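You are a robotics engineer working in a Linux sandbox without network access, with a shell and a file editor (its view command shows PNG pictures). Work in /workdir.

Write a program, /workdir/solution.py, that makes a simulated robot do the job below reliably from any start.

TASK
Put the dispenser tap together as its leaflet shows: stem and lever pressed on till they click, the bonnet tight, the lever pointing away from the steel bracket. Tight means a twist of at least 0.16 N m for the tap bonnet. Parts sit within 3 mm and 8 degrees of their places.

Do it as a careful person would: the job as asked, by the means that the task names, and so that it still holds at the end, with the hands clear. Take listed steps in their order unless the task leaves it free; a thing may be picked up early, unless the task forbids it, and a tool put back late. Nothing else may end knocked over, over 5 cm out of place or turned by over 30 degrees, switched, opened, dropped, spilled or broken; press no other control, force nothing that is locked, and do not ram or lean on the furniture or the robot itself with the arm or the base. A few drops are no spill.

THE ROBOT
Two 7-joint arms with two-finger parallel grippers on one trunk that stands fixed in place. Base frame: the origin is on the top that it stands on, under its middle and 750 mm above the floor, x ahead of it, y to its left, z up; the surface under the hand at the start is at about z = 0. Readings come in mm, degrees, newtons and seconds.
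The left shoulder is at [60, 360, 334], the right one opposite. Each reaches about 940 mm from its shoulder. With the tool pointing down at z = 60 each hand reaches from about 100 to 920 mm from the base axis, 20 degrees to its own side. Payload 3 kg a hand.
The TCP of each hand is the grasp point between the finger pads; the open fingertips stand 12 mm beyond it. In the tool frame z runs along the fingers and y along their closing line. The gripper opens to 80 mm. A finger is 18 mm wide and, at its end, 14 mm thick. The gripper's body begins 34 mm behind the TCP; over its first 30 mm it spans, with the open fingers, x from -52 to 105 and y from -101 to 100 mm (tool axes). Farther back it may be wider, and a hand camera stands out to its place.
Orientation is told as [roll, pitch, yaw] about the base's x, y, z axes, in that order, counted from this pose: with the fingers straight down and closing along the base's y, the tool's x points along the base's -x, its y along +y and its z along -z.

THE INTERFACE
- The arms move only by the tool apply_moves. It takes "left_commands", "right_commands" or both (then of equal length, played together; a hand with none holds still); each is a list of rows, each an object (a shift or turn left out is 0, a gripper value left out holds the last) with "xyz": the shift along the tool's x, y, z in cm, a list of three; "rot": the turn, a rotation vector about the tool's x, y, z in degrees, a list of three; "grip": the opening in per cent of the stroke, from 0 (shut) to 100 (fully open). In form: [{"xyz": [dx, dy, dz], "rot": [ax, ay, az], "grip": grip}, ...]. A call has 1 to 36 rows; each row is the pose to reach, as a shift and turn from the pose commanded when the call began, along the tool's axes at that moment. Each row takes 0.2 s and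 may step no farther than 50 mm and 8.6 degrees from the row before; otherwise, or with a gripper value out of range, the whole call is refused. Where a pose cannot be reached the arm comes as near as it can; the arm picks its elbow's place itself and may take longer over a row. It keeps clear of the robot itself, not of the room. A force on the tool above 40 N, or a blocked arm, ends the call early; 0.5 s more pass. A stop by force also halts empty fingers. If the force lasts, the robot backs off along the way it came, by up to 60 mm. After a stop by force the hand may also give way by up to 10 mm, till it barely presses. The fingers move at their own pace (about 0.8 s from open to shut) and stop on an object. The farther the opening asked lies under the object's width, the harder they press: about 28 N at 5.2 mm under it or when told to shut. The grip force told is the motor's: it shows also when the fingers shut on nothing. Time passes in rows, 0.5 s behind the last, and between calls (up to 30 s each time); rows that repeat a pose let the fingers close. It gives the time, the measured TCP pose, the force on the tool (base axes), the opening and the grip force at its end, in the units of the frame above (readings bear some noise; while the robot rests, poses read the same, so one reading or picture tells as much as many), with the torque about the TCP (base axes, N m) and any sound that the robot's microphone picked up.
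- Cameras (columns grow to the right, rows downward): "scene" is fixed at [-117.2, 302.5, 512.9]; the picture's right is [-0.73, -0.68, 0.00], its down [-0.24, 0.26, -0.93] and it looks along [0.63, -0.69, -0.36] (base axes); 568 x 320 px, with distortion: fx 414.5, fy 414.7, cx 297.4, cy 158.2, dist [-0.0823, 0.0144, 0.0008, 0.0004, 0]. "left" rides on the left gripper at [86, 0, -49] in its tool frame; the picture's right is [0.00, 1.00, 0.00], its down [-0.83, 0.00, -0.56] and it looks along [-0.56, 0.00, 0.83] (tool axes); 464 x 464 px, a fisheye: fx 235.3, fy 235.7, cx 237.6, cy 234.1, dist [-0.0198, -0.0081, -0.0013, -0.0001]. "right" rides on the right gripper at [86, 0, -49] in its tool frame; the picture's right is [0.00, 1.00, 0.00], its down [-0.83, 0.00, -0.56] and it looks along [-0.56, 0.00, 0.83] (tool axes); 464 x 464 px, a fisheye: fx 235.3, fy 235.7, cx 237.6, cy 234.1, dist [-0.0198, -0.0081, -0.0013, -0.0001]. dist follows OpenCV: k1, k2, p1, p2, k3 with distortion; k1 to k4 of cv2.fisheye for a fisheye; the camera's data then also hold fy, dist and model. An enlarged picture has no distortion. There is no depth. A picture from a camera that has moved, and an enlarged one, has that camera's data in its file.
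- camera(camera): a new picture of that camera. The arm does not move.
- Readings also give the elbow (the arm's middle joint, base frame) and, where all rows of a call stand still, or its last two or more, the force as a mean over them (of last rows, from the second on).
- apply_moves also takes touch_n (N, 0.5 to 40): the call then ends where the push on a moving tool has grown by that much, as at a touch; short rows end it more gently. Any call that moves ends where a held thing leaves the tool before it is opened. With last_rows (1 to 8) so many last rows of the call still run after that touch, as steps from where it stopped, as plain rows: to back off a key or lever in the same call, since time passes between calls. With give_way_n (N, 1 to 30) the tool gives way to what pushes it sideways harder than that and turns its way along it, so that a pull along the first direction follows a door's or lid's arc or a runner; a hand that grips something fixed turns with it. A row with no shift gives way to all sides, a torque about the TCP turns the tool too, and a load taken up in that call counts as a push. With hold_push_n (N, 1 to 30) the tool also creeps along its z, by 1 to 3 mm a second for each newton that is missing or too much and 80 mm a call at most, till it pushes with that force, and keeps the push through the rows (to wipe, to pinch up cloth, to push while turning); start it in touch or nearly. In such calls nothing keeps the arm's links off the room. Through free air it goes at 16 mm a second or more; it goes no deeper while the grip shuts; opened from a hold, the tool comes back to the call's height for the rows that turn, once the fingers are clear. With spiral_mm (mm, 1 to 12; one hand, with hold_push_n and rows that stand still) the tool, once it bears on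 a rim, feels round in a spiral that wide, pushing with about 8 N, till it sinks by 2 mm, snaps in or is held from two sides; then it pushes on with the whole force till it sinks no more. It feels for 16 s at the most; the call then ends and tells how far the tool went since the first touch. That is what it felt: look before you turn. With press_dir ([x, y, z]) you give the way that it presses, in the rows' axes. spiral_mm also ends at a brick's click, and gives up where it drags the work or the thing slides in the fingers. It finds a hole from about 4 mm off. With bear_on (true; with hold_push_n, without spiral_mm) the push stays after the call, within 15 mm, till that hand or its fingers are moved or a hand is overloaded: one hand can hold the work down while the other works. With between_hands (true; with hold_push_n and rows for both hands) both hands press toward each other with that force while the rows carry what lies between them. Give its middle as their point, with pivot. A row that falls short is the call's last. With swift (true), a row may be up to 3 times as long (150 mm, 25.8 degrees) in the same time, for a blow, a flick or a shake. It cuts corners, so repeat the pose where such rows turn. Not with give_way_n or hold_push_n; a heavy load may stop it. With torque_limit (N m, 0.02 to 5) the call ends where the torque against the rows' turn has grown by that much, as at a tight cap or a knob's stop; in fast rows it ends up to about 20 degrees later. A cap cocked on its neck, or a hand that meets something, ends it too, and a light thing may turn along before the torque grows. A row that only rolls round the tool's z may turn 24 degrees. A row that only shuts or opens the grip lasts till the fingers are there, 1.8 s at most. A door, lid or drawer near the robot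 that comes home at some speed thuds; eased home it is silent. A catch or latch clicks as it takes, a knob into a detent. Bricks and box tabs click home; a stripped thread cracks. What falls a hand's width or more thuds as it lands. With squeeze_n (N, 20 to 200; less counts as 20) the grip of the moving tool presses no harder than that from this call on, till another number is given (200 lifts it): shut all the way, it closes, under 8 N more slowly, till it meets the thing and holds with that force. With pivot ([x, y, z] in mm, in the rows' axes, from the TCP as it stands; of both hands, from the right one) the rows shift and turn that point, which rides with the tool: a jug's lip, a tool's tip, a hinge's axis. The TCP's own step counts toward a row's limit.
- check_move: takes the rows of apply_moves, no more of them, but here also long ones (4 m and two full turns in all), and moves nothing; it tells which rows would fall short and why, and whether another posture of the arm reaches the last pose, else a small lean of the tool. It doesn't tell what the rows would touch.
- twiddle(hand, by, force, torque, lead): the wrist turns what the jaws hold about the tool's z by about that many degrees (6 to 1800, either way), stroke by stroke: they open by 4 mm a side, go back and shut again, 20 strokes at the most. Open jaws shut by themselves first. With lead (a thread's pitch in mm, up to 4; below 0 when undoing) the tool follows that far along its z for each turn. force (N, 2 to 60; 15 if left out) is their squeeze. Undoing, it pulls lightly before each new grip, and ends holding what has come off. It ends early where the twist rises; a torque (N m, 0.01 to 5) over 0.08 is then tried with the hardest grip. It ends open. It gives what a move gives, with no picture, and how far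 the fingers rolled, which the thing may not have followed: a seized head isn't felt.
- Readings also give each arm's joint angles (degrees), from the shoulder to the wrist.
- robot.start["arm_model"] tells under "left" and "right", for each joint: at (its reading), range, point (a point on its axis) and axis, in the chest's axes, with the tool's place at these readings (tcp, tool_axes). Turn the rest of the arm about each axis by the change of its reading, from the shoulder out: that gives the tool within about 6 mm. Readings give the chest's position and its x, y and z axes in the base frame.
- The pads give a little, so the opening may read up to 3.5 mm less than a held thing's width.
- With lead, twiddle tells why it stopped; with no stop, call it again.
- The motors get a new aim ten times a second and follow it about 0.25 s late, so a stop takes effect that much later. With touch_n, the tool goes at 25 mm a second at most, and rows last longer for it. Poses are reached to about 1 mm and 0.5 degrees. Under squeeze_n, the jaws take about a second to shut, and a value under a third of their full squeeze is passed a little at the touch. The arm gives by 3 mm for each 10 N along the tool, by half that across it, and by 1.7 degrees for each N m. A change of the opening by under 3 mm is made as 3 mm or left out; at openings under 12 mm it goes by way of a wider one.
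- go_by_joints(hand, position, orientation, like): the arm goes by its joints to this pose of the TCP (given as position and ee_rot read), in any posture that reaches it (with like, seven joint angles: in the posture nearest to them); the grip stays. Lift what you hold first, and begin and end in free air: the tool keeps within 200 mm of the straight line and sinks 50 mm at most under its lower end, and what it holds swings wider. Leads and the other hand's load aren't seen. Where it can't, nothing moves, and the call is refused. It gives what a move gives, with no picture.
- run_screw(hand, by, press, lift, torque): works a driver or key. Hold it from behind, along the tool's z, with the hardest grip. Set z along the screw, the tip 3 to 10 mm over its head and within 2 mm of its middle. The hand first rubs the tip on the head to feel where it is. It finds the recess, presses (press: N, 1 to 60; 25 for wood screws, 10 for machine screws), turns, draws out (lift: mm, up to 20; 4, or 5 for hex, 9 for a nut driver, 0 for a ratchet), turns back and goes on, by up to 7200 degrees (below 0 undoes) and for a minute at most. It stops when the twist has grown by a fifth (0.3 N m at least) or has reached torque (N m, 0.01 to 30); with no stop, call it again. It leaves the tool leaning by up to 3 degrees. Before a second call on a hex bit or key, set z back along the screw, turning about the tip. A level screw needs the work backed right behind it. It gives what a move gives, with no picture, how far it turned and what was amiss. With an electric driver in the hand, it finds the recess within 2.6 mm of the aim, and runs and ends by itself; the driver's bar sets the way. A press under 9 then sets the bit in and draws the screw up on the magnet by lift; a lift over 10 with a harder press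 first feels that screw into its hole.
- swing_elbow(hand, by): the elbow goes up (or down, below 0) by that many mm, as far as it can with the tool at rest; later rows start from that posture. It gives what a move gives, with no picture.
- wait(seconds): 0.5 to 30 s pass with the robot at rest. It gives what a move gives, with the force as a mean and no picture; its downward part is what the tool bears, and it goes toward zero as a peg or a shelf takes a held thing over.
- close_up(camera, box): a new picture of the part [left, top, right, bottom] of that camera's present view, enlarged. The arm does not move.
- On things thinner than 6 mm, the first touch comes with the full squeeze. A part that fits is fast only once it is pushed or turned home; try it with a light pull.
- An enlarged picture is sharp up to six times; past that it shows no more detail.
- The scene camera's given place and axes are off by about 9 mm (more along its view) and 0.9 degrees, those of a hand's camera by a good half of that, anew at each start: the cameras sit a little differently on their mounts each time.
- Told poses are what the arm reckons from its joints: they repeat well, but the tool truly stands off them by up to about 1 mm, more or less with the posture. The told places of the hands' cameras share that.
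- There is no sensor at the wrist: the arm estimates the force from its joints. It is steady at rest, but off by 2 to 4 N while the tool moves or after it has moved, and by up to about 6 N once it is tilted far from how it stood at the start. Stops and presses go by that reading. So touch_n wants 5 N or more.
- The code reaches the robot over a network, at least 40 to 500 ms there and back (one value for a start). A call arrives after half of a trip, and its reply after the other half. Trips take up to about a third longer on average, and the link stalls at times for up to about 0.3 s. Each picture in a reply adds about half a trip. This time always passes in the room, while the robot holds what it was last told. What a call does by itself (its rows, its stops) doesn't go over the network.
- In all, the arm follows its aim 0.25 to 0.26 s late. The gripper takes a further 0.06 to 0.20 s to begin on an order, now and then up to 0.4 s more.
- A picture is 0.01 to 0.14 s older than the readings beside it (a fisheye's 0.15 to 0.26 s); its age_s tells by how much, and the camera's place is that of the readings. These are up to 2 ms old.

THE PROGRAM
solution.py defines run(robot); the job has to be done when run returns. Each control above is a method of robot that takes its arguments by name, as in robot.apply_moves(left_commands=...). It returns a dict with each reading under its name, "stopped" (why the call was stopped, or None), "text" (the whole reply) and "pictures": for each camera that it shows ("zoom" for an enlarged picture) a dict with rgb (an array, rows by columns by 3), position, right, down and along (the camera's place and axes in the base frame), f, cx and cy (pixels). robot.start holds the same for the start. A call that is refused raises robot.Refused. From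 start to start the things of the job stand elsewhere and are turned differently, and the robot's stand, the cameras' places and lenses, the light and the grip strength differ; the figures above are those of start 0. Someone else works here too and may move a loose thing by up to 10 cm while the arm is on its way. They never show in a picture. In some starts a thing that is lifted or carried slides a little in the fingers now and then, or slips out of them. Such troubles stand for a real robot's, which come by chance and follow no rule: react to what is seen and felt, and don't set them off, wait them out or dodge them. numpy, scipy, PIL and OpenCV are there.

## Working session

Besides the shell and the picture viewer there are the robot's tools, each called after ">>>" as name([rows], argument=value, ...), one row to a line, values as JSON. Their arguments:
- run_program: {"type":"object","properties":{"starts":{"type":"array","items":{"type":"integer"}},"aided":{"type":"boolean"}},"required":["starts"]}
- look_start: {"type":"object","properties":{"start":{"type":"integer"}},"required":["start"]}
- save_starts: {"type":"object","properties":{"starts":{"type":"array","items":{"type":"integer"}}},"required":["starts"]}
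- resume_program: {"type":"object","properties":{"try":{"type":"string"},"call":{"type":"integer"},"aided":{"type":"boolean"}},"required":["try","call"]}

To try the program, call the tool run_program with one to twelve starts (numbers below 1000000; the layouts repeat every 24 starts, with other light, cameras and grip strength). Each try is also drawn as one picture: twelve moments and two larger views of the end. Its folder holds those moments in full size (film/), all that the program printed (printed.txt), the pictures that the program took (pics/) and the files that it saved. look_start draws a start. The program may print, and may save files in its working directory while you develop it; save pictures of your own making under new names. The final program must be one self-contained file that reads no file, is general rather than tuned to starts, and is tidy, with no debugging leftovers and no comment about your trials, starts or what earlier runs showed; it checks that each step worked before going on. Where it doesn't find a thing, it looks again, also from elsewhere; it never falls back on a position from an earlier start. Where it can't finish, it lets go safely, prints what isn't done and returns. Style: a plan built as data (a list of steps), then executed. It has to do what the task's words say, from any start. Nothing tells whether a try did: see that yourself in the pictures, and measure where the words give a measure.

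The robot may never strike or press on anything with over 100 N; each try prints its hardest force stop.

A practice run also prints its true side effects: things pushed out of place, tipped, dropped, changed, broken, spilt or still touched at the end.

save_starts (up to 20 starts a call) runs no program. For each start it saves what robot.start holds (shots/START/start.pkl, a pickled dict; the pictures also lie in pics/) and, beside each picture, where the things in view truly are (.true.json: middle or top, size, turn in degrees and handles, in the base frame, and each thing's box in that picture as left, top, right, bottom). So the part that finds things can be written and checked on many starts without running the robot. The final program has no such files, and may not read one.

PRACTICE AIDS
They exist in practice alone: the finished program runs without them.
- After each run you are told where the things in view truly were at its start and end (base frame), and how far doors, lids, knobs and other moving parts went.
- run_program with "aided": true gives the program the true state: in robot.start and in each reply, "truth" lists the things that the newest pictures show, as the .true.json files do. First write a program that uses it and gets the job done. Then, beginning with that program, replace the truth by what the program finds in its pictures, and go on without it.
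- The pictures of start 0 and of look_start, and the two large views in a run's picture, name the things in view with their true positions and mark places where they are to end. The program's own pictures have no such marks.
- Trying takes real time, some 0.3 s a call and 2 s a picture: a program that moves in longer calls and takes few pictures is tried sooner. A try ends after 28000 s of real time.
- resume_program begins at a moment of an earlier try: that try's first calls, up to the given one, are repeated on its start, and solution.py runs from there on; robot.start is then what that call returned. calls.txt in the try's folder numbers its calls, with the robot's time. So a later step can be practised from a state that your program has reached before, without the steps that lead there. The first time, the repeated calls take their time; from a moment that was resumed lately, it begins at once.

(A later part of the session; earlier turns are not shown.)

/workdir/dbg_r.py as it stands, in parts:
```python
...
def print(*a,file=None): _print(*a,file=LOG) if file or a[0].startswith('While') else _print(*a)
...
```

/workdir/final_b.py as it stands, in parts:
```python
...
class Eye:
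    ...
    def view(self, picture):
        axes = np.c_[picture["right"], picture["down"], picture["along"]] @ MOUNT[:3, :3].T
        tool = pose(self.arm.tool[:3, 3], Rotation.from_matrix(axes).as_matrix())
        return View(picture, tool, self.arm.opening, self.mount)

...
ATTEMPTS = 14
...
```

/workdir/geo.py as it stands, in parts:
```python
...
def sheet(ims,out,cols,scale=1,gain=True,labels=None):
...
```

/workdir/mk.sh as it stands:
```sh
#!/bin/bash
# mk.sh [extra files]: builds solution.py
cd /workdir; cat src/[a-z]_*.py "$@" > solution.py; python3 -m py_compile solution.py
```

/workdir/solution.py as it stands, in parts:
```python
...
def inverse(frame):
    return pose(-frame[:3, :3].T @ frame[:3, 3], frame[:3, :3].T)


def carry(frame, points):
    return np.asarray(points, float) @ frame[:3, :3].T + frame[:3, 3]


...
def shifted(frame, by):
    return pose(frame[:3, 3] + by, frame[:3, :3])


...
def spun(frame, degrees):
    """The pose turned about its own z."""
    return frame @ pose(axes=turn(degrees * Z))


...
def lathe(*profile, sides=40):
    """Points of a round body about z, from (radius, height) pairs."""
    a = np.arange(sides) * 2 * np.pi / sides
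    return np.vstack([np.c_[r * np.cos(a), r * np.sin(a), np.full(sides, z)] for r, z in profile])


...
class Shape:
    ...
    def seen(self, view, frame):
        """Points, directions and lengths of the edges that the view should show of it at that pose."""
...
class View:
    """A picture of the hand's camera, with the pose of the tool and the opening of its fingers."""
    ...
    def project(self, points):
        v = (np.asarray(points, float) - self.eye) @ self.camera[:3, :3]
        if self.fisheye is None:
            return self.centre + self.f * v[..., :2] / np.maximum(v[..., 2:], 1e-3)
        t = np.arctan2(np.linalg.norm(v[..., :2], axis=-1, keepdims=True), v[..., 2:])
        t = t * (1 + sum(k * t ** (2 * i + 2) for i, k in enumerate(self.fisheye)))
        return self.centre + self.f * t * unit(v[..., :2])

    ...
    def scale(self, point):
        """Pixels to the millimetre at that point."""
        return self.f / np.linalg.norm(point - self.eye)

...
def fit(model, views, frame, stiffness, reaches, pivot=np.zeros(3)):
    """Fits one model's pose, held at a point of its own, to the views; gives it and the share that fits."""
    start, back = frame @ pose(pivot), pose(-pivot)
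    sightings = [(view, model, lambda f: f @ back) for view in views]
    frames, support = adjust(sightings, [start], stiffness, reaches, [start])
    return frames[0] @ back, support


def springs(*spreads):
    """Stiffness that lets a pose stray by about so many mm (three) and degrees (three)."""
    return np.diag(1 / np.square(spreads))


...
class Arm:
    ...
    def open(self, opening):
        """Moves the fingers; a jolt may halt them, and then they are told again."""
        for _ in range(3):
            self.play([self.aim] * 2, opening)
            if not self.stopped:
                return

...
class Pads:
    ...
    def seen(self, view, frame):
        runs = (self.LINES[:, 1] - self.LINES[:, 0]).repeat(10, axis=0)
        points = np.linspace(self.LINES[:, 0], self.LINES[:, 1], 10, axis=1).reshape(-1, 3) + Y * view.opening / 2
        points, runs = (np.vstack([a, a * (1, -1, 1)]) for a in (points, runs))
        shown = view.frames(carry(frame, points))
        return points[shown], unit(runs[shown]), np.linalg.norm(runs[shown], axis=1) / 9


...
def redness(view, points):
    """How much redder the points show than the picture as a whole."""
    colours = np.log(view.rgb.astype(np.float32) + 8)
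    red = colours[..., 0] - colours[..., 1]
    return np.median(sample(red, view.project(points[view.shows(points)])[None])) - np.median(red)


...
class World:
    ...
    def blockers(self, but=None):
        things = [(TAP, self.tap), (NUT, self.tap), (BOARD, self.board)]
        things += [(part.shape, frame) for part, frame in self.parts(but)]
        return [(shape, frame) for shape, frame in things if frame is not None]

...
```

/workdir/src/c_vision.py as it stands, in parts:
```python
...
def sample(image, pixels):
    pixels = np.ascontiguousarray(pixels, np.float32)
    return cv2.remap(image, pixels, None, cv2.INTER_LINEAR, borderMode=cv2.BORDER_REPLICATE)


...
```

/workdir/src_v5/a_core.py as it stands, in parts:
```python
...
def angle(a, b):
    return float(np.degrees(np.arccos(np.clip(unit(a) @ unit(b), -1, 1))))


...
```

View /workdir/v/m1.png

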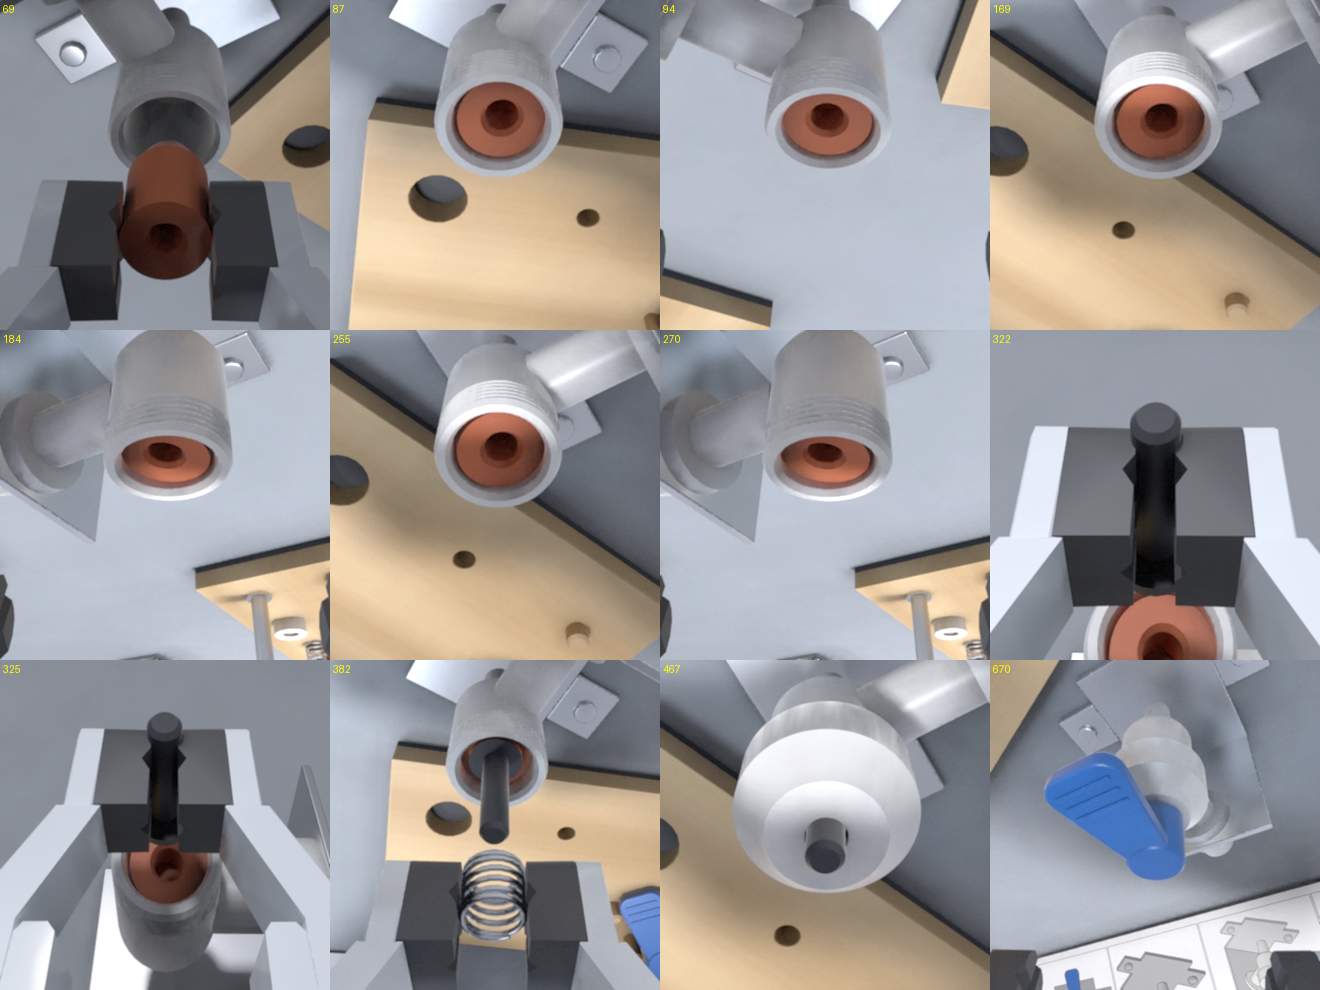

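```bash
cd /workdir && cat src/c_vision.py; grep -n "^def \|^class " src/i_survey.py; awk '/^def fit_in_tap/,/^def [a-z_]+\(.*XXXX/' src/i_survey.py | head -60
```

```text
# ---------------------------------------------------------------- fitting shapes to pictures

# The hand camera's nominal pose in the tool's frame: x right, y down, z along the view.
MOUNT = pose((86, 0, -49), Rotation.from_matrix([[0, -0.82645, -0.563], [1, 0, 0], [0, -0.563, 0.82645]]).as_matrix())


class View:
    """A picture of the hand's camera, with the pose of the tool and the opening of its fingers."""

    def __init__(self, picture, tool, opening, mount):
        self.picture, self.rgb, self.tool, self.opening = picture, picture["rgb"], tool, opening
        self.f, self.centre = picture["f"], np.array([picture["cx"], picture["cy"]])
        self.fisheye = picture["dist"] if picture.get("model") == "fisheye" else None
        self.blockers = [(hand_shape(opening), tool)]
        self.set_mount(mount)

    def slopes(self):
        """How fast each colour changes along rows and along columns, in hundredths of a level to the pixel."""
        smooth = cv2.GaussianBlur(self.rgb.astype(np.float32), (0, 0), 1.2)
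        return [(cv2.Sobel(smooth, cv2.CV_32F, *d) * 100 / 8).round().astype(np.int16) for d in ((1, 0), (0, 1))]

    def grain(self):
        lit = cv2.GaussianBlur(self.rgb, (0, 0), 1.2).max(2) > 3
        return max(float(np.percentile(np.linalg.norm(self.slopes[0][lit], axis=1), 40)), 15)

    def set_mount(self, mount):
        self.camera = self.tool @ mount
        self.eye = self.camera[:3, 3]

    def project(self, points):
        v = (np.asarray(points, float) - self.eye) @ self.camera[:3, :3]
        if self.fisheye is None:
            return self.centre + self.f * v[..., :2] / np.maximum(v[..., 2:], 1e-3)
        t = np.arctan2(np.linalg.norm(v[..., :2], axis=-1, keepdims=True), v[..., 2:])
        t = t * (1 + sum(k * t ** (2 * i + 2) for i, k in enumerate(self.fisheye)))
        return self.centre + self.f * t * unit(v[..., :2])

    def frames(self, points, border=4):
        pixels = self.project(points)
        inside = ((pixels > border) & (pixels < np.array(self.rgb.shape[1::-1]) - 1 - border)).all(-1)
        return inside & ((points - self.eye) @ self.camera[:3, 2] > 0.48 * np.linalg.norm(points - self.eye, axis=-1))

    def shows(self, points):
        shown = self.frames(points)
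        for shape, frame in self.blockers:
            back = inverse(frame)
            shown[shown] = ~shape.hides(carry(back, self.eye), carry(back, points[shown]))
        return shown

    def scale(self, point):
        """Pixels to the millimetre at that point."""
        return self.f / np.linalg.norm(point - self.eye)

    def trace(self, points, along):
        """Pixels and unit normals of edges that pass through the points."""
        pixels = self.project(points)
        step = (self.project(points + 0.1 * along) - pixels) * 10
        return pixels, unit(step) @ np.array([[0.0, 1], [-1, 0]]), np.linalg.norm(step, axis=-1)

    def edge_strength(self, pixels, normals, offsets, strict):
        """How strongly an edge shows across each normal at each offset, in grains; slanted ones count less."""
        tangents = normals @ np.array([[0.0, 1], [-1, 0]])
        line = pixels[:, None] + offsets[:, None] * normals[:, None]
        gx, gy = (sum(sample(slope, line + k * tangents[:, None]) for k in (-2.5, 0, 2.5)) / 3
                  for slope in self.slopes)
        across, lengthwise = (np.linalg.norm(gx * d[:, :1, None] + gy * d[:, 1:, None], axis=-1) / self.grain
                              for d in (normals, tangents))
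        return np.maximum(across - lengthwise - strict * np.maximum(lengthwise - 1, 0), 0)

    def nearest_edges(self, pixels, normals, reach, scale):
        """The offset of the likeliest edge within reach along each normal, and how clear it is (0 to 1)."""
        reach = max(reach * scale, 2)
        offsets = np.arange(-np.ceil(reach) - 1, np.ceil(reach) + 1.5)
        strength = self.edge_strength(pixels, normals, offsets, np.clip(scale / 3 - 1, 0, 2))
        before, here, after = strength[:, :-2], strength[:, 1:-1], strength[:, 2:]
        clear = clearness(here) * (here >= np.maximum(before, after))
        rank = clear * here ** 0.25 * np.exp(-0.5 * (offsets[1:-1] / reach) ** 2)
        best = np.arange(len(pixels)), rank.argmax(1)
        bend = np.maximum(2 * here[best] - before[best] - after[best], 1e-6)
        fraction = np.clip((after[best] - before[best]) / (2 * bend), -0.5, 0.5)
        return offsets[1:-1][best[1]] + fraction, clear[best]


def sample(image, pixels):
    pixels = np.ascontiguousarray(pixels, np.float32)
    return cv2.remap(image, pixels, None, cv2.INTER_LINEAR, borderMode=cv2.BORDER_REPLICATE)


def clearness(strength):
    return np.clip((strength - 0.8) / 2.2, 0, 1)


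def adjust(sightings, frames, stiffness, reaches, anchors):
    """Moves poses till the edges of models lie on those in pictures; gives them and the share that fits.

    A sighting is a view, a model and a function that gives the model's pose from the poses sought.
    stiffness holds the poses to their anchors. reaches are the distances searched in turn.
    """
    def stepped(step):
        return [nudged(frame, part) for frame, part in zip(frames, step.reshape(-1, 6))]

    support, count = 0.0, 6 * len(frames)
    for reach in reaches:
        probes = [stepped(0.01 * e) for e in np.eye(count)]
        slopes, gaps, weights, widths, total, fitting = [], [], [], [], 1e-9, 0.0
        for view, model, place in sightings:
            frame = place(*frames)
            own, along, length = model.seen(view, frame)
            if len(own) < 4:
                continue
            points = carry(frame, own)
            scale = view.scale(points.mean(0))
            pixels, normals, stretch = view.trace(points, along @ frame[:3, :3].T)
            offset, clear = view.nearest_edges(pixels, normals, reach, scale)
            pull = ((view.project(points + 0.1 * np.eye(3)[:, None]) - pixels) * normals).sum(2).T * 10 / scale
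            length = length * stretch / scale
            slopes.append(np.stack([((carry(place(*t), own) - points) * pull).sum(1) * 100 for t in probes], 1))
            gaps.append(offset / scale)
            weights.append(length * clear * min(scale, 3.5) ** 2 / 25)
            widths.append(np.full(len(points), max(0.4 * reach, 0.8 / scale)))
            total += length.sum()
            fitting += (length * clear * (abs(offset) < max(1.2, 0.3 * scale))).sum()
        support = fitting / max(total, 30 * len(sightings))
        if not slopes:
            break
        slopes, gaps, weights, widths = map(np.concatenate, (slopes, gaps, weights, widths))
        drift = np.concatenate([difference(anchor, frame) for anchor, frame in zip(anchors, frames)])
        step, damping = np.zeros(count), np.diag(np.resize([0.1] * 3 + [0.005] * 3, count))
        for _ in range(4):
            trust = 4 * weights / (1 + ((gaps - slopes @ step) / widths) ** 2)
            step = np.linalg.solve((slopes.T * trust) @ slopes + stiffness + damping,
                                   slopes.T @ (trust * gaps) - stiffness @ drift)
        frames = stepped(step)
    return frames, support


def fit(model, views, frame, stiffness, reaches, pivot=np.zeros(3)):
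    """Fits one model's pose, held at a point of its own, to the views; gives it and the share that fits."""
    start, back = frame @ pose(pivot), pose(-pivot)
    sightings = [(view, model, lambda f: f @ back) for view in views]
    frames, support = adjust(sightings, [start], stiffness, reaches, [start])
    return frames[0] @ back, support


def springs(*spreads):
    """Stiffness that lets a pose stray by about so many mm (three) and degrees (three)."""
    return np.diag(1 / np.square(spreads))


def edge_cells(view, size):
    """For eight directions, whether an edge shows in or next to each cell of that many pixels."""
    gx, gy = view.slopes
    directions = np.arange(8, dtype=np.float32) * np.pi / 8
    slopes = [np.linalg.norm(gx * np.cos(a) + gy * np.sin(a), axis=2) for a in directions]
    width = int(size) | 1
    cells = []
    for k in range(8):
        found = clearness((slopes[k] - 1.5 * slopes[(k + 4) % 8]) / view.grain)
        found = cv2.dilate(cv2.blur(found, (3, 3)), np.ones((width, width), np.uint8))
        found = cv2.resize(found, None, fx=1 / size, fy=1 / size, interpolation=cv2.INTER_AREA)
        cells.append(np.pad(0.5 * found + 0.5 * cv2.dilate(found, np.ones((3, 3), np.uint8)), 1))
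    return np.array(cells)


def search(model, views, frames, shifts, step, keep):
    """Tries each pose at each shift against the views' edges; gives the few best poses."""
    centre = np.mean([f[:3, 3] for f in frames], axis=0) + shifts.mean(0)
    sizes = [max(step * v.scale(centre), 1.0) for v in views]
    maps = [edge_cells(v, s) for v, s in zip(views, sizes)]
    best = []
    for frame in frames:
        frame, score = shifted(frame, shifts.mean(0)), np.zeros(len(shifts))
        for view, size, cells in zip(views, sizes, maps):
            points, along, length = model.seen(view, frame)
            if len(points) < 4:
                continue
            pixels, normals, stretch = view.trace(carry(frame, points), along @ frame[:3, :3].T)
            length = np.cumsum(length * stretch) / view.scale(centre)
            some = np.searchsorted(length, (np.arange(90) + 0.5) * length[-1] / 90)
            direction = np.round(np.arctan2(normals[some, 1], normals[some, 0]) * 8 / np.pi).astype(int) % 8
            moved = view.project(frame[:3, 3] + shifts - shifts.mean(0)) - view.project(frame[:3, 3])
            at = np.clip(((pixels[some] + moved[:, None] + 0.5) / size + 1).astype(int), 0, cells.shape[1] - 1)
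            score += (cells[direction, at[..., 1], at[..., 0]].mean(1) - 0.45) * length[-1]
        best.append((score.max(), shifted(frame, shifts[score.argmax()] - shifts.mean(0))))
    return [frame for _, frame in sorted(best, key=lambda b: -b[0])[:keep]]


def grid(span, step, heights=(0,)):
    side = np.arange(-span, span + step / 2, step)
    return box(side, side, heights)
16:def enlarged(coarse):
21:def cell_of(points):
25:class Station:
100:def blend(maps, masks):
105:def best_line(evidence, slopes, length):
119:def find_wall(stations):
133:def find_leaflet(stations):
150:def peaks(cue, count, apart, least):
160:def wood_patches(stations):
170:def fit_board(stations, corners):
180:def calibrate(mount, tap, tap_views, pad_views):
192:def fit_part(part, views, guess, reach, tilt):
198:def or_leaning(part, views, frame, support, enough):
209:def locate_resting(part, views, place, levels, up):
216:def locate_any(part, views, place, levels):
230:def locate_closely(part, view, frame, levels):
243:def fit_held(part, view, guess, grip, lifted):
276:def redness(view, points):
283:def fit_in_tap(part, views, tap):
307:class World:
def fit_in_tap(part, views, tap):
    """The pose of a part that should sit in the tap, or None if it does not show there.

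    The cup's edges are dim in the bore, so it is known by its colour.
    """
    if part is CUP and redness(views[-1], carry(shifted(tap, CUP.seat * Z), lathe((6.5, 20), (8.5, 20)))) < 0.25:
        return None
    heights = np.arange(part.seat - 1, part.landing + 1.1, 0.5)
    guess, = search(part.shape, views, [spun(tap, 180)], grid(part.play, 0.8, heights), 0.7, 1)
    tight, loose = springs(0.3, 0.3, 3, 1, 1, 10), springs(2, 2, 5, 9, 9, 20)
    straight, support = fit(part.shape, views, guess, tight, [1.5, 1, 0.7, 0.5, 0.5], part.middle)
    if support > 0.66:
        return straight
    middle = carry(guess, part.middle)
    starts = [pivoted(guess, middle, turn(by * heading(yaw))) for by in (0, 9, 18, 28) for yaw in range(0, 360, 45)]
    starts += [spun(guess, by) for by in range(10, 360, 10) if not part.round]
    starts = search(part.shape, views, starts, grid(4.5, 1.5, np.arange(0, part.brink - part.seat, 1.5)), 1.5, 4)
    fits = [fit(part.shape, views, start, loose, [2, 1.3, 1, 0.7, 0.5], part.middle) for start in starts]
    askew, askew_support = max(fits, key=last)
    if askew_support > max(0.63, support + 0.12):
        return askew
    return straight if support > (0.2 if part is CUP else 0.48) else None


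class World:
    """What stands on the table: the obstacles, the poses of the loose parts and the heights of those in the tap."""

    def __init__(self):
        self.tap, self.board, self.fixed, self.places, self.seated = None, None, [], {}, {}
        self.missed, self.taken_from = ({part: [] for part in PARTS} for _ in range(2))

    def read_room(self, stations):
        """Finds the wall and the leaflet, behind which all counts as wall too; gives the wooden patches before them."""
        wall, leaflet = find_wall(stations), find_leaflet(stations)
        self.fixed = [Solid([box((-400, 1400), (-1400, 900), (-200, 0))], margin=0.8),
                      Solid([box((-900, 900), (-300, 0), (0, 1500))], wall, 1.5),
                      Solid([LEAFLET_BULK], leaflet, 3), Solid([TRUNK]), Solid([FOOT]), Solid([LEFT_ARM]),
                      Solid([box((carry(leaflet, LEAFLET_BULK)[:, 0].max(), 1400), (-1400, 900), (0, 1500))])]
        for station in stations:
            station.block([LEAFLET_BULK], leaflet, 8)
            station.block([box((-900, 900), (-900, 0), [0])], wall, 5)
            station.block([lathe((90, 0), (75, 250)) + SHOULDER * (1, 1, 0), TRUNK], np.eye(4), 12)
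        return wood_patches(stations)

    def find_tap(self, stations):
        """The pose of the tap's body on its bracket, and the pictures that show it."""
        woods = [np.vstack([corners, corners + 25 * Z]) for corners in self.read_room(stations)]
        busy = blend([s.edges for s in stations], [s.open & ~s.cover(woods, np.eye(4), 10) for s in stations])
        busy = cv2.GaussianBlur(busy, (0, 0), 18)
        for place in peaks(busy, 4, 60, 0.02):
            views = [s.best_tile(place + 30 * Z) for s in stations]
            guesses = [pose(place, turn(Z * yaw)) for yaw in range(0, 360, 10)]
            guesses = search(TAP, views, guesses, grid(42, 3), 3, 3)
            fits = [fit(TAP, views, guess, springs(9, 9, 3, 0.3, 0.3, 9), [5, 3, 2, 1.5, 1]) for guess in guesses]
            frame, support = max(fits, key=last)
            if support > 0.3:
                return frame, [tile for s in stations for tile in s.tiles_of(carry(frame, TAP.points))]
        raise Failed("the tap's body is not to be seen")

    def read(self, stations):
```

```bash
cd /workdir && cp dbg.py dbg_c.py && cat >> dbg_c.py <<'E'
PLAN=PLAN[:3]; ATTEMPTS=1
E
./mk.sh dbg_c.py; sed -n 240,282p src/i_survey.py; grep -l "does not sit" runs/0[345]*/log.txt runs/0[345]*/printed.txt; for f in runs/04[01]_*/log.txt runs/050*/log.txt; do grep -h "INTAP seal" $f | head -2 | cut -c1-100; done | sed 's/.*seal cup//' | paste - - | head -40
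```

```text
    return or_leaning(part, [view], *max([(found, support), *others], key=last), part.sure + 0.2)


def fit_held(part, view, guess, grip, lifted):
    """The pose of a part between the fingers, and how well it fits.

    One picture tells little of distance. So, if it has moved at all, a lifted part is taken to have slid downward,
    and one that was just gripped along the table or upward; either may have swivelled. Other distances are tried last.
    """
    closing = view.tool[:3, 1]
    point, down = carry(guess, grip.point), unit(closing * closing[2] - Z)
    sight, shape = unit(point - view.eye), part.squeezed(closing @ guess[:3, :3], view.opening)

    def attempt(start, way):
        swivel = np.linalg.norm(difference(guess, start)[3:])
        moved = np.linalg.norm(carry(start, grip.point) - point) + swivel / 3
        outer = np.kron(np.eye(2), np.c_[np.cross(closing, way), closing, way])
        stiffness = outer @ springs(0.5 + moved / 4, 1, 3, part.sway, part.sway, part.sway) @ outer.T
        stiffness[:3, :3] += np.outer(sight, sight) / (0.35 + moved / 4) ** 2
        frame, support = fit(shape, [view], start, stiffness, [2, 1.3, 1, 0.7, 0.5, 0.5], grip.point)
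        doubt = 0.03 * (moved > 0.1) + moved / 100 + 0.012 * (swivel > 1) / part.sway
        return part.unspun(frame, guess), support - doubt

    ways = [down] if lifted else [down, np.cross(closing, down)]
    swivels = [turn(by * closing) for by in range(-36, 37, 3) if lifted or abs(by) < 10]
    swivels += [turn(by * (guess[:3, 2] if lifted else Z)) for by in range(-24, 25, 4) if not part.round]
    swivelled, starts = [pivoted(guess, point, axes) for axes in swivels], [(guess, np.cross(closing, sight))]
    for way, (frames, keep) in itertools.product(ways, (([guess], 1), (swivelled, 4))):
        slides = np.outer(np.arange(-8, 12, 0.5), way)
        starts += [(start, way) for start in search(shape, [view], frames, slides, 0.6, keep)]
    best = max(itertools.starmap(attempt, starts), key=last)
    if best[1] < part.sure + 0.1 and part.crisp:
        best = max([best] + [attempt(shifted(best[0], by * sight), down) for by in (-6, -4, -2, 2, 4, 6)], key=last)
    return best


def redness(view, points):
    """How much redder the points show than the picture as a whole."""
    colours = np.log(view.rgb.astype(np.float32) + 8)
    red = colours[..., 0] - colours[..., 1]
    return np.median(sample(red, view.project(points[view.shows(points)])[None])) - np.median(red)


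runs/034_start62/log.txt
runs/034_start70/log.txt
runs/036_start83/log.txt
runs/051_start167/printed.txt
runs/051_start168/printed.txt
 [ 0.   0.  47.6] tilt 0.1 yaw 179.4 sup 0.59 TRUE [338.0, -215.0, 56.0] tilt 1	 [-0.   0.  45.4] tilt 0.1 yaw -180.0 sup 0.00 TRUE [338.0, -314.0, 56.0] tilt 0
 [-0.1  0.  46.3] tilt 0.3 yaw 180.0 sup 0.72 TRUE [338.0, -214.0, 56.0] tilt 0	 [-0.1 -0.1 46.6] tilt 0.6 yaw 179.7 sup 0.57 TRUE [338.0, -315.0, 56.0] tilt 0
 [-0.1  0.  45.9] tilt 0.6 yaw -180.0 sup 0.74 TRUE [338.0, -315.0, 56.0] tilt 0	 [ 0.1  0.2 46.3] tilt 0.5 yaw -179.9 sup 0.61 TRUE [288.0, -364.0, 56.0] tilt 0
 [-0. -0. 46.] tilt 0.2 yaw 179.8 sup 0.55 TRUE [338.0, -315.0, 56.0] tilt 0	 [ 0.   0.2 45.6] tilt 0.4 yaw -179.4 sup 0.75 TRUE [338.0, -215.0, 56.0] tilt 0
 [-0.  -0.  46.6] tilt 0.3 yaw 179.6 sup 0.65 TRUE [338.0, -415.0, 56.0] tilt 0	 [ 0.1 -0.2 46.6] tilt 0.4 yaw 179.4 sup 0.57 TRUE [338.0, -215.0, 56.0] tilt 0
 [-0.  -0.2 46.4] tilt 0.2 yaw 179.9 sup 0.75 TRUE [339.0, -215.0, 56.0] tilt 0	 [ 0.   0.  46.4] tilt 0.0 yaw 179.9 sup 0.54 TRUE [338.0, -215.0, 57.0] tilt 5
 [-0.  -0.  46.8] tilt 0.4 yaw -179.7 sup 0.46 TRUE [338.0, -315.0, 56.0] tilt 0	 [ 0.  -0.  46.4] tilt 0.3 yaw 180.0 sup 0.59 TRUE [338.0, -415.0, 56.0] tilt 0
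 [-0.1 -0.1 46.1] tilt 0.6 yaw -179.9 sup 0.69 TRUE [338.0, -215.0, 56.0] tilt 0	 [-0.1  0.1 46.3] tilt 0.3 yaw 179.8 sup 0.73 TRUE [338.0, -315.0, 56.0] tilt 0
 [ 0.1 -0.2 46.3] tilt 0.4 yaw 179.9 sup 0.73 TRUE [339.0, -215.0, 56.0] tilt 0	 [-0.2  0.1 46.8] tilt 0.4 yaw 179.8 sup 0.72 TRUE [337.0, -215.0, 56.0] tilt 0
 [-0.1  0.1 46.3] tilt 0.3 yaw 179.6 sup 0.71 TRUE [338.0, -215.0, 56.0] tilt 0	 [ 0.1 -0.2 45.9] tilt 0.4 yaw -179.9 sup 0.79 TRUE [338.0, -215.0, 56.0] tilt 0
 [ 0.  0. 47.] tilt 0.1 yaw 179.9 sup 0.51 TRUE [338.0, -214.0, 56.0] tilt 4	 [ 0.6  9.6 46.7] tilt 28.9 yaw 173.5 sup 0.63 TRUE [338.0, -215.0, 56.0] tilt 0
 [-0.2 -0.1 45.5] tilt 0.3 yaw 179.8 sup 0.71 TRUE [338.0, -215.0, 56.0] tilt 0	 [-0.   0.  46.3] tilt 0.2 yaw 179.7 sup 0.54 TRUE [288.0, -314.0, 56.0] tilt 0
 [ 0.   0.  46.4] tilt 0.3 yaw -179.8 sup 0.53 	 [ 0.1 -0.1 46.9] tilt 0.3 yaw -179.6 sup 0.70 
 [ 0.2 -0.3 45.7] tilt 0.7 yaw 180.0 sup 0.79 	 [ 0.  0. 47.] tilt 0.2 yaw -179.6 sup 0.56 
 [-0.  -0.  45.9] tilt 0.2 yaw -179.9 sup 0.74 	 [ 0.  -0.  46.1] tilt 0.2 yaw 179.5 sup 0.53 
 [ 0.1  0.  46.6] tilt 0.4 yaw 179.9 sup 0.69 	 [-0.2  0.1 46.1] tilt 0.4 yaw -179.7 sup 0.68 
 [-0.   0.  46.6] tilt 0.2 yaw 179.7 sup 0.44 	 None 
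 [-0.1 -0.1 46.4] tilt 0.8 yaw -179.9 sup 0.37 	 None 
 [-0.  -0.2 45.8] tilt 0.5 yaw 179.8 sup 0.59 	 [-0.   0.  45.8] tilt 0.2 yaw -179.9 sup 0.60 
```

>>> run_program(starts=[168], aided=true)

```text
start 168: the program ran to its end; ended at 115 s after 78 calls; force stops 0; side effects: none; picture: runs/052_start168/film.png
truly, at the start (base frame, mm): seal cup middle [284.0, -540.0, 10.0], turned 161.0 degrees; tap spring middle [496.0, -467.0, 6.0], turned 37.0 degrees; valve stem middle [385.0, -584.0, 6.0], turned -176.0 degrees; tap bonnet middle [453.0, -408.0, 10.0], turned -152.0 degrees; blue tap lever middle [255.0, -455.0, 20.0], turned 144.0 degrees; mill spindle middle [403.0, -95.0, 68.0], turned -90.0 degrees; tap parts board middle [256.0, -394.0, 13.0], turned -69.0 degrees; mill spring middle [403.0, 13.0, 20.0], turned -90.0 degrees; spring collar middle [403.0, -41.0, 18.0], turned -90.0 degrees; dispenser tap leaflet middle [637.0, -391.0, 133.0], turned -89.0 degrees; grind ring middle [406.0, 67.0, 21.0], turned -90.0 degrees; hand mill leaflet middle [642.0, 230.0, 133.0], turned -90.0 degrees; thumb nut middle [346.0, 9.0, 21.0], turned -90.0 degrees; thumb nut middle [346.0, -44.0, 21.0], turned -90.0 degrees; domed nut middle [346.0, -98.0, 23.0], turned -90.0 degrees; mill parts board middle [348.0, -15.0, 11.0], turned -90.0 degrees
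truly, at the end (base frame, mm): seal cup middle [338.0, -315.0, 56.0], turned -144.0 degrees; tap spring middle [496.0, -467.0, 6.0], turned 37.0 degrees; valve stem middle [385.0, -584.0, 6.0], turned -176.0 degrees; tap bonnet middle [453.0, -408.0, 10.0], turned -152.0 degrees; blue tap lever middle [255.0, -455.0, 20.0], turned 144.0 degrees; mill spindle middle [403.0, -95.0, 68.0], turned -90.0 degrees; domed nut middle [346.0, -98.0, 23.0], turned -90.0 degrees; crank knob middle [290.0, -70.0, 29.0], turned -90.0 degrees; hand mill leaflet middle [642.0, 230.0, 133.0], turned -90.0 degrees; tap parts board middle [256.0, -394.0, 13.0], turned -69.0 degrees; thumb nut middle [346.0, -44.0, 21.0], turned -90.0 degrees; spring collar middle [403.0, -41.0, 18.0], turned -90.0 degrees; mill parts board middle [348.0, -15.0, 11.0], turned -90.0 degrees; thumb nut middle [346.0, 9.0, 21.0], turned -90.0 degrees; mill spring middle [403.0, 13.0, 20.0], turned -90.0 degrees; mill case middle [333.0, 200.0, 69.0], turned -90.0 degrees
The tap is assembled.
```

```bash
cd /workdir && grep -vE "^#" runs/052_start168/log.txt | cut -c1-200 | tail -12; grep -H "INTAP seal" runs/0[345]*/log.txt | grep -E "None|tilt ([6-9]|[1-9][0-9])\.[0-9] yaw|sup 0\.[0-3]" | cut -c1-170; cat ov.py
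```

```text
  o1 look seal cup mid [ 283.9 -540.1   10. ] tilt 0.1 az -98 yaw 97.2 sup 0.99 TRUE [284.0, -540.0, 10.0] tilt 0
  o2 held seal cup mid [ 284.  -540.2    9.9] tilt 0.2 az 96 yaw 97.9 sup 0.86 point [0.1 0.  6.6] moved [0.1 0.  0.1] [-0.   0.3 -0. ] TRUE [284.0, -540.0, 10.0] tilt 0
  o3 held seal cup mid [ 339.3 -314.    99.7] tilt 0.7 az 118 yaw 149.9 sup 0.74 point [-0.  -0.   6.5] moved [-0.1 -0.  -0.1] [-0.5  0.5 -0.1] TRUE [339.0, -314.0, 100.0] tilt 2
FEEL_IN call 55
  o4 held seal cup mid [ 339.1 -314.4   89.1] tilt 0.8 az 102 yaw 150.0 sup 0.79 point [-0.1 -0.1  6.6] moved [-0.  -0.1  0.1] [-0.4  0.4 -0.1] TRUE [339.0, -314.0, 89.0] tilt 1
  tap [ 337.5 -314.7   -0.8] by [-1.5 -0.4  0.3] sight [-0.5  0.3 -0.8]
SUNK push 0.7 held at [ 337.7 -314.8   62.7]
LET_GO call 67
  tap [ 337.3 -315.3   -0.6] by [-0.6 -0.7  0.2] sight [-0.5  0.3 -0.8]
  o5 INTAP seal cup [-0.   0.  45.9] tilt 0.4 yaw -179.7 sup 0.56 TRUE [338.0, -315.0, 56.0] tilt 0
STEP take the hand away call 74 cpu 24
END call 78 cpu 24
runs/034_start70/log.txt:  o4 INTAP seal cup [-0.1 -0.1 45.3] tilt 0.3 yaw -179.9 sup 0.25 TRUE [338.0, -315.0, 56.0] tilt 0
runs/035_start73/log.txt:  o5 INTAP seal cup [ 0.1  0.1 45.3] tilt 0.1 yaw -179.5 sup 0.00 TRUE [338.0, -315.0, 56.0] tilt 0
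runs/035_start80/log.txt:  o5 INTAP seal cup [-0.1 -0.1 45.3] tilt 0.2 yaw 179.6 sup 0.33 TRUE [339.0, -315.0, 56.0] tilt 0
runs/035_start82/log.txt:  o6 INTAP seal cup None TRUE [338.0, -216.0, 56.0] tilt 0
runs/036_start84/log.txt:  o3 INTAP seal cup None TRUE [489.0, -14.0, 10.0] tilt 180
runs/036_start84/log.txt:  o4 INTAP seal cup None TRUE [489.0, -14.0, 10.0] tilt 180
runs/036_start84/log.txt:  o5 INTAP seal cup None TRUE [489.0, -14.0, 10.0] tilt 180
runs/036_start84/log.txt:  o6 INTAP seal cup None TRUE [489.0, -14.0, 10.0] tilt 180
runs/036_start84/log.txt:  o7 INTAP seal cup None TRUE [489.0, -14.0, 10.0] tilt 180
runs/036_start84/log.txt:  o8 INTAP seal cup None TRUE [489.0, -14.0, 10.0] tilt 180
runs/036_start84/log.txt:  o9 INTAP seal cup None TRUE [489.0, -14.0, 10.0] tilt 180
runs/036_start84/log.txt:  o10 INTAP seal cup None TRUE [489.0, -14.0, 10.0] tilt 180
runs/036_start84/log.txt:  o11 INTAP seal cup None TRUE [489.0, -14.0, 10.0] tilt 180
runs/036_start84/log.txt:  o12 INTAP seal cup None TRUE [489.0, -14.0, 10.0] tilt 180
runs/036_start84/log.txt:  o13 INTAP seal cup None TRUE [489.0, -14.0, 10.0] tilt 180
runs/036_start84/log.txt:  o14 INTAP seal cup None TRUE [489.0, -14.0, 10.0] tilt 180
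runs/036_start84/log.txt:  o15 INTAP seal cup None TRUE [489.0, -14.0, 10.0] tilt 180
runs/036_start84/log.txt:  o16 INTAP seal cup None TRUE [489.0, -14.0, 10.0] tilt 180
runs/038_start92/log.txt:  o6 INTAP seal cup [-6.5 -8.4 46.1] tilt 24.4 yaw -175.9 sup 0.62 TRUE [339.0, -215.0, 56.0] tilt 0
runs/039_start116/log.txt:  o5 INTAP seal cup None TRUE [338.0, -215.0, 56.0] tilt 0
runs/040_start118/log.txt:  o5 INTAP seal cup [-0.   0.  45.4] tilt 0.1 yaw -180.0 sup 0.00 TRUE [338.0, -314.0, 56.0] tilt 0
runs/041_start137/log.txt:  o5 INTAP seal cup [ 0.6  9.6 46.7] tilt 28.9 yaw 173.5 sup 0.63 TRUE [338.0, -215.0, 56.0] tilt 0
runs/050_start161/log.txt:  o5 INTAP seal cup None 
runs/050_start161/log.txt:  o6 INTAP seal cup [-0.1 -0.1 46.4] tilt 0.8 yaw -179.9 sup 0.37 
runs/050_start162/log.txt:  o6 INTAP seal cup None 
import sys,glob,cv2,numpy as np
from geo import sheet
r=sorted(glob.glob('runs/%03d_start%s'%(int(sys.argv[1]),sys.argv[2])))[0]
fs=sorted(glob.glob(r+'/o*.jpg'))
if len(sys.argv)>3 and sys.argv[3]!='all':
    ids=[k for a in sys.argv[3].split(',') for k in (range(int(a.split('-')[0]),int(a.split('-')[1])+1) if '-' in a else [int(a)])]
    fs=[fs[k] for k in ids if k<len(fs)]
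sc=float(sys.argv[4]) if len(sys.argv)>4 else 0.6
sheet([cv2.imread(f)[...,::-1] for f in fs],'v/m1.png',min(len(fs),int(1900/464/sc)),scale=sc,gain=False)
```

```bash
cd /workdir && ./mk.sh && cat > tc.py <<'E'
import glob,re,pickle,sys,numpy as np,cv2
import importlib.util
sp=importlib.util.spec_from_file_location('S','/workdir/solution.py'); S=importlib.util.module_from_spec(sp); sp.loader.exec_module(S)
N={p.name:p for p in S.PARTS}
def cases(name,runs='0[345]*'):
    for f in sorted(glob.glob('/workdir/runs/%s/log.txt'%runs)):
        for l in open(f):
            m=re.match(r'\s+o(\d+) INTAP '+name,l)
            if m: yield f[:-7]+'o%03d.pkl'%int(m[1]),l.strip()
def load(p):
    d=pickle.load(open(p,'rb'))
    v=S.View(d['pic'],d['tool'],d['op'],S.inverse(d['tool'])@d['camera'])
    part=N[d['extra'][0]]; tap=d['tap']
    v.blockers[1:]=[(S.BORE,tap)]+[(N[k].shape,S.shifted(S.spun(tap,180),h*S.Z)) for k,h in d['seated'].items() if k!=part.name]
    return d,v,part,tap
if __name__=='__main__':
    from geo import sheet
    ims=[]
    for r,o in (('050_start161',5),('050_start162',6),('041_start137',5),('038_start92',6),('040_start118',5),('039_start116',5),('035_start82',6),('052_start168',5)):
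        d,v,part,tap=load('/workdir/runs/%s/o%03d.pkl'%(r,o))
        im=v.rgb.astype(np.float32); im=(255*np.clip(im/np.percentile(im,99.5),0,1)**0.7).astype(np.uint8)
        f=S.shifted(tap,46*S.Z)
        c=v.project(S.carry(f,20*S.Z)); h=int(v.scale(f[:3,3])*19)
        big=cv2.resize(im,None,fx=2,fy=2,interpolation=cv2.INTER_CUBIC)
        for u in v.project(S.carry(f,part.shape.seen(v,f)[0])): cv2.circle(big,(int(u[0]*2+.5),int(u[1]*2+.5)),1,(0,255,0),-1)
        ims.append(cv2.resize(cv2.getRectSubPix(big,(4*h,4*h),(2*c[0],2*c[1])),(440,440)))
        print(r,o,'grain',v.grain,'scale',v.scale(f[:3,3]),'sup',S.fit(part.shape,[v],f,S.springs(0.3,0.3,3,1,1,10),[1.5,1,.7,.5,.5],part.middle)[1],'red',S.redness(v,S.carry(f,S.lathe((6.5,20),(8.5,20)))), v.rgb.mean())
    sheet(ims,'v/m1.png',4,scale=1,gain=False)
E
python3 tc.py
```

```text
050_start161 5 grain 37.456641600656084 scale 5.469059137004719 sup 0.2785165816005842 red 0.6737886 62.70558827536663
050_start162 6 grain 26.248809496813376 scale 5.674554471572441 sup 0.43943652518576076 red 0.70586646 85.20880555142688
041_start137 5 grain 23.558437978779494 scale 5.200068588019101 sup 0.0 red 0.65174305 55.99610458779231
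038_start92 6 grain 37.22902093797257 scale 5.464617164776068 sup 0.449904972994268 red 0.66900486 76.90289183263971
040_start118 5 grain 37.86819245752297 scale 5.074561019578297 sup 0.4622327684431351 red 0.64977056 68.45676340170432
039_start116 5 grain 25.41653005427767 scale 5.196241287736351 sup 0.6157373025065715 red 0.63566965 72.98949353448276
035_start82 6 grain 32.66496594212215 scale 5.671227132633677 sup 0.4459778457708444 red 0.051401317 73.86629880103052
052_start168 5 grain 23.53720459187964 scale 5.263026640264714 sup 0.5285573911813086 red 0.55969775 96.18954989100277
```

View /workdir/v/m1.png

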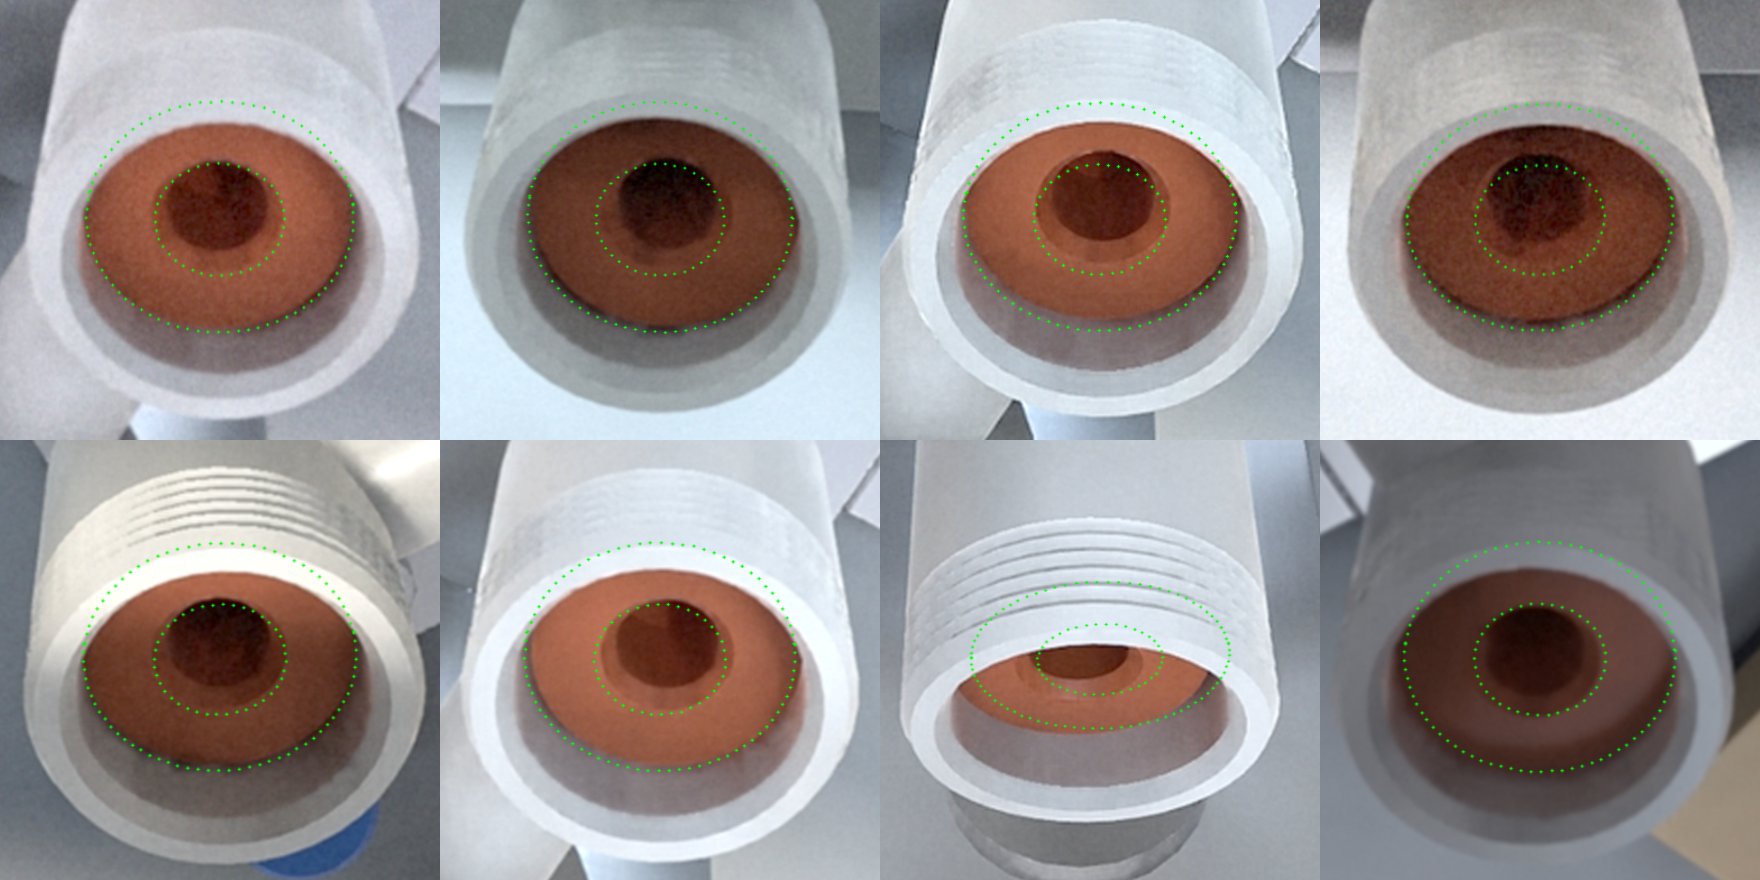

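```bash
cd /workdir && sed -n 40,187p src/a_core.py | grep -nE "^def |^class |\"\"\"" | head -50; awk '/^def lathe/,/^$/' src/a_core.py; cat > tc2.py <<'E'
from tc import *
np.set_printoptions(precision=2,suppress=True,linewidth=200)
def meas(view,tap):
    colours=np.log(cv2.GaussianBlur(view.rgb.astype(np.float32),(0,0),1.5)+8)
    def tones(points):
        return S.sample(colours,view.project(S.carry(tap,points))[None])[0]
    eye=S.carry(S.inverse(tap),view.eye)
    def through(points):
        at=points+(eye-points)*(S.RIM-points[:,2:])/(eye[2]-points[:,2:])
        return points[np.linalg.norm(at[:,:2],axis=1)<10]
    rim=tones(S.lathe((12.5,S.RIM),(13,S.RIM)))
    fl=through(S.lathe((6.5,66),(8.5,66))); ho=through(S.lathe((0.5,65),(1.5,65)))
    floor=tones(fl); hole=tones(ho) if len(ho) else np.full((1,3),np.nan)
    red=lambda c:c[:,0]-c[:,1]
    base=np.median(red(rim))
    return np.array([len(fl),len(ho),np.percentile(red(floor),20)-base,np.percentile(red(rim),95)-base,np.median(floor[:,0])-np.median(hole[:,0]),S.angle(eye-66*S.Z,S.Z)])
R=[]
for p,l in cases('seal cup'):
    try: d,v,part,tap=load(p)
    except Exception as e: continue
    m=meas(v,tap); R.append((m,p,l))
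M=np.array([m for m,p,l in R]); print(len(M))
for k,n in enumerate('nfloor nhole floor rim hole slant'.split()): print(n,np.nanpercentile(M[:,k],[0,2,10,15,50,90,98,100]))
for m,p,l in R:
    if m[2]<0.45 or m[3]>0.12 or not m[4]>0.25: print(p[14:],m,l[-40:])
E
python3 tc2.py
```

```text
1:def turn_of(matrix):
5:def pose(place=(0, 0, 0), axes=np.eye(3)):
11:def inverse(frame):
15:def carry(frame, points):
19:def carry_each(frames, points):
23:def shifted(frame, by):
27:def nudged(frame, step):
28:    """The pose shifted by step[:3] and turned by step[3:] about its own origin (outer axes)."""
32:def pivoted(frame, point, axes):
33:    """The pose turned about a point."""
37:def spun(frame, degrees):
38:    """The pose turned about its own z."""
42:def difference(start, goal):
43:    """The step by which one pose is nudged into the other."""
47:def angle(a, b):
51:def swing(a, b):
52:    """The smallest turn that takes direction a to direction b."""
59:def heading(yaw):
63:def yaw_of(v):
67:def wrap(degrees):
71:def box(xs, ys, zs):
75:def lathe(*profile, sides=40):
76:    """Points of a round body about z, from (radius, height) pairs."""
81:def skin(spacing, *clouds):
82:    """Points spread over the faces of convex solids."""
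94:class Shape:
95:    """A union of convex solids, each given by points, with samples along its edges; the last few show only close up."""
124:        """A lower bound on each point's distance from the shape; below zero inside."""
128:        """Which of the points cannot be seen from the eye."""
141:        """Points, directions and lengths of the edges that the view should show of it at that pose."""
def lathe(*profile, sides=40):
    """Points of a round body about z, from (radius, height) pairs."""
    a = np.arange(sides) * 2 * np.pi / sides
    return np.vstack([np.c_[r * np.cos(a), r * np.sin(a), np.full(sides, z)] for r, z in profile])

109
nfloor [41.  42.  45.  52.4 66.  67.  67.  68. ]
nhole [80. 80. 80. 80. 80. 80. 80. 80.]
floor [-0.03 -0.03  0.02  0.47  0.61  0.64  0.65  0.66]
rim [0.   0.01 0.01 0.01 0.02 0.02 0.03 0.05]
hole [0.03 0.06 0.21 0.57 0.76 0.95 1.11 1.43]
slant [31.13 31.91 32.69 33.27 35.7  52.35 56.74 57.13]
036_start84/o003.pkl [65.   80.   -0.02  0.02  0.24 37.31]  None TRUE [489.0, -14.0, 10.0] tilt 180
036_start84/o004.pkl [42.   80.    0.    0.02  0.03 56.49]  None TRUE [489.0, -14.0, 10.0] tilt 180
036_start84/o005.pkl [65.   80.   -0.03  0.02  0.21 37.04]  None TRUE [489.0, -14.0, 10.0] tilt 180
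036_start84/o006.pkl [41.   80.    0.02  0.01  0.06 57.13]  None TRUE [489.0, -14.0, 10.0] tilt 180
036_start84/o007.pkl [65.   80.   -0.03  0.02  0.21 37.19]  None TRUE [489.0, -14.0, 10.0] tilt 180
036_start84/o008.pkl [42.   80.    0.01  0.01  0.07 56.76]  None TRUE [489.0, -14.0, 10.0] tilt 180
036_start84/o009.pkl [65.   80.   -0.03  0.02  0.23 37.22]  None TRUE [489.0, -14.0, 10.0] tilt 180
036_start84/o010.pkl [42.   80.    0.01  0.01  0.09 56.71]  None TRUE [489.0, -14.0, 10.0] tilt 180
036_start84/o011.pkl [65.   80.   -0.02  0.02  0.16 37.3 ]  None TRUE [489.0, -14.0, 10.0] tilt 180
036_start84/o012.pkl [42.   80.    0.01  0.01  0.06 56.75]  None TRUE [489.0, -14.0, 10.0] tilt 180
036_start84/o013.pkl [65.   80.   -0.03  0.02  0.18 37.28]  None TRUE [489.0, -14.0, 10.0] tilt 180
036_start84/o014.pkl [42.   80.    0.02  0.01  0.05 56.33]  None TRUE [489.0, -14.0, 10.0] tilt 180
036_start84/o015.pkl [65.   80.   -0.02  0.02  0.17 37.17]  None TRUE [489.0, -14.0, 10.0] tilt 180
036_start84/o016.pkl [42.   80.    0.02  0.01  0.07 56.73]  None TRUE [489.0, -14.0, 10.0] tilt 180
```

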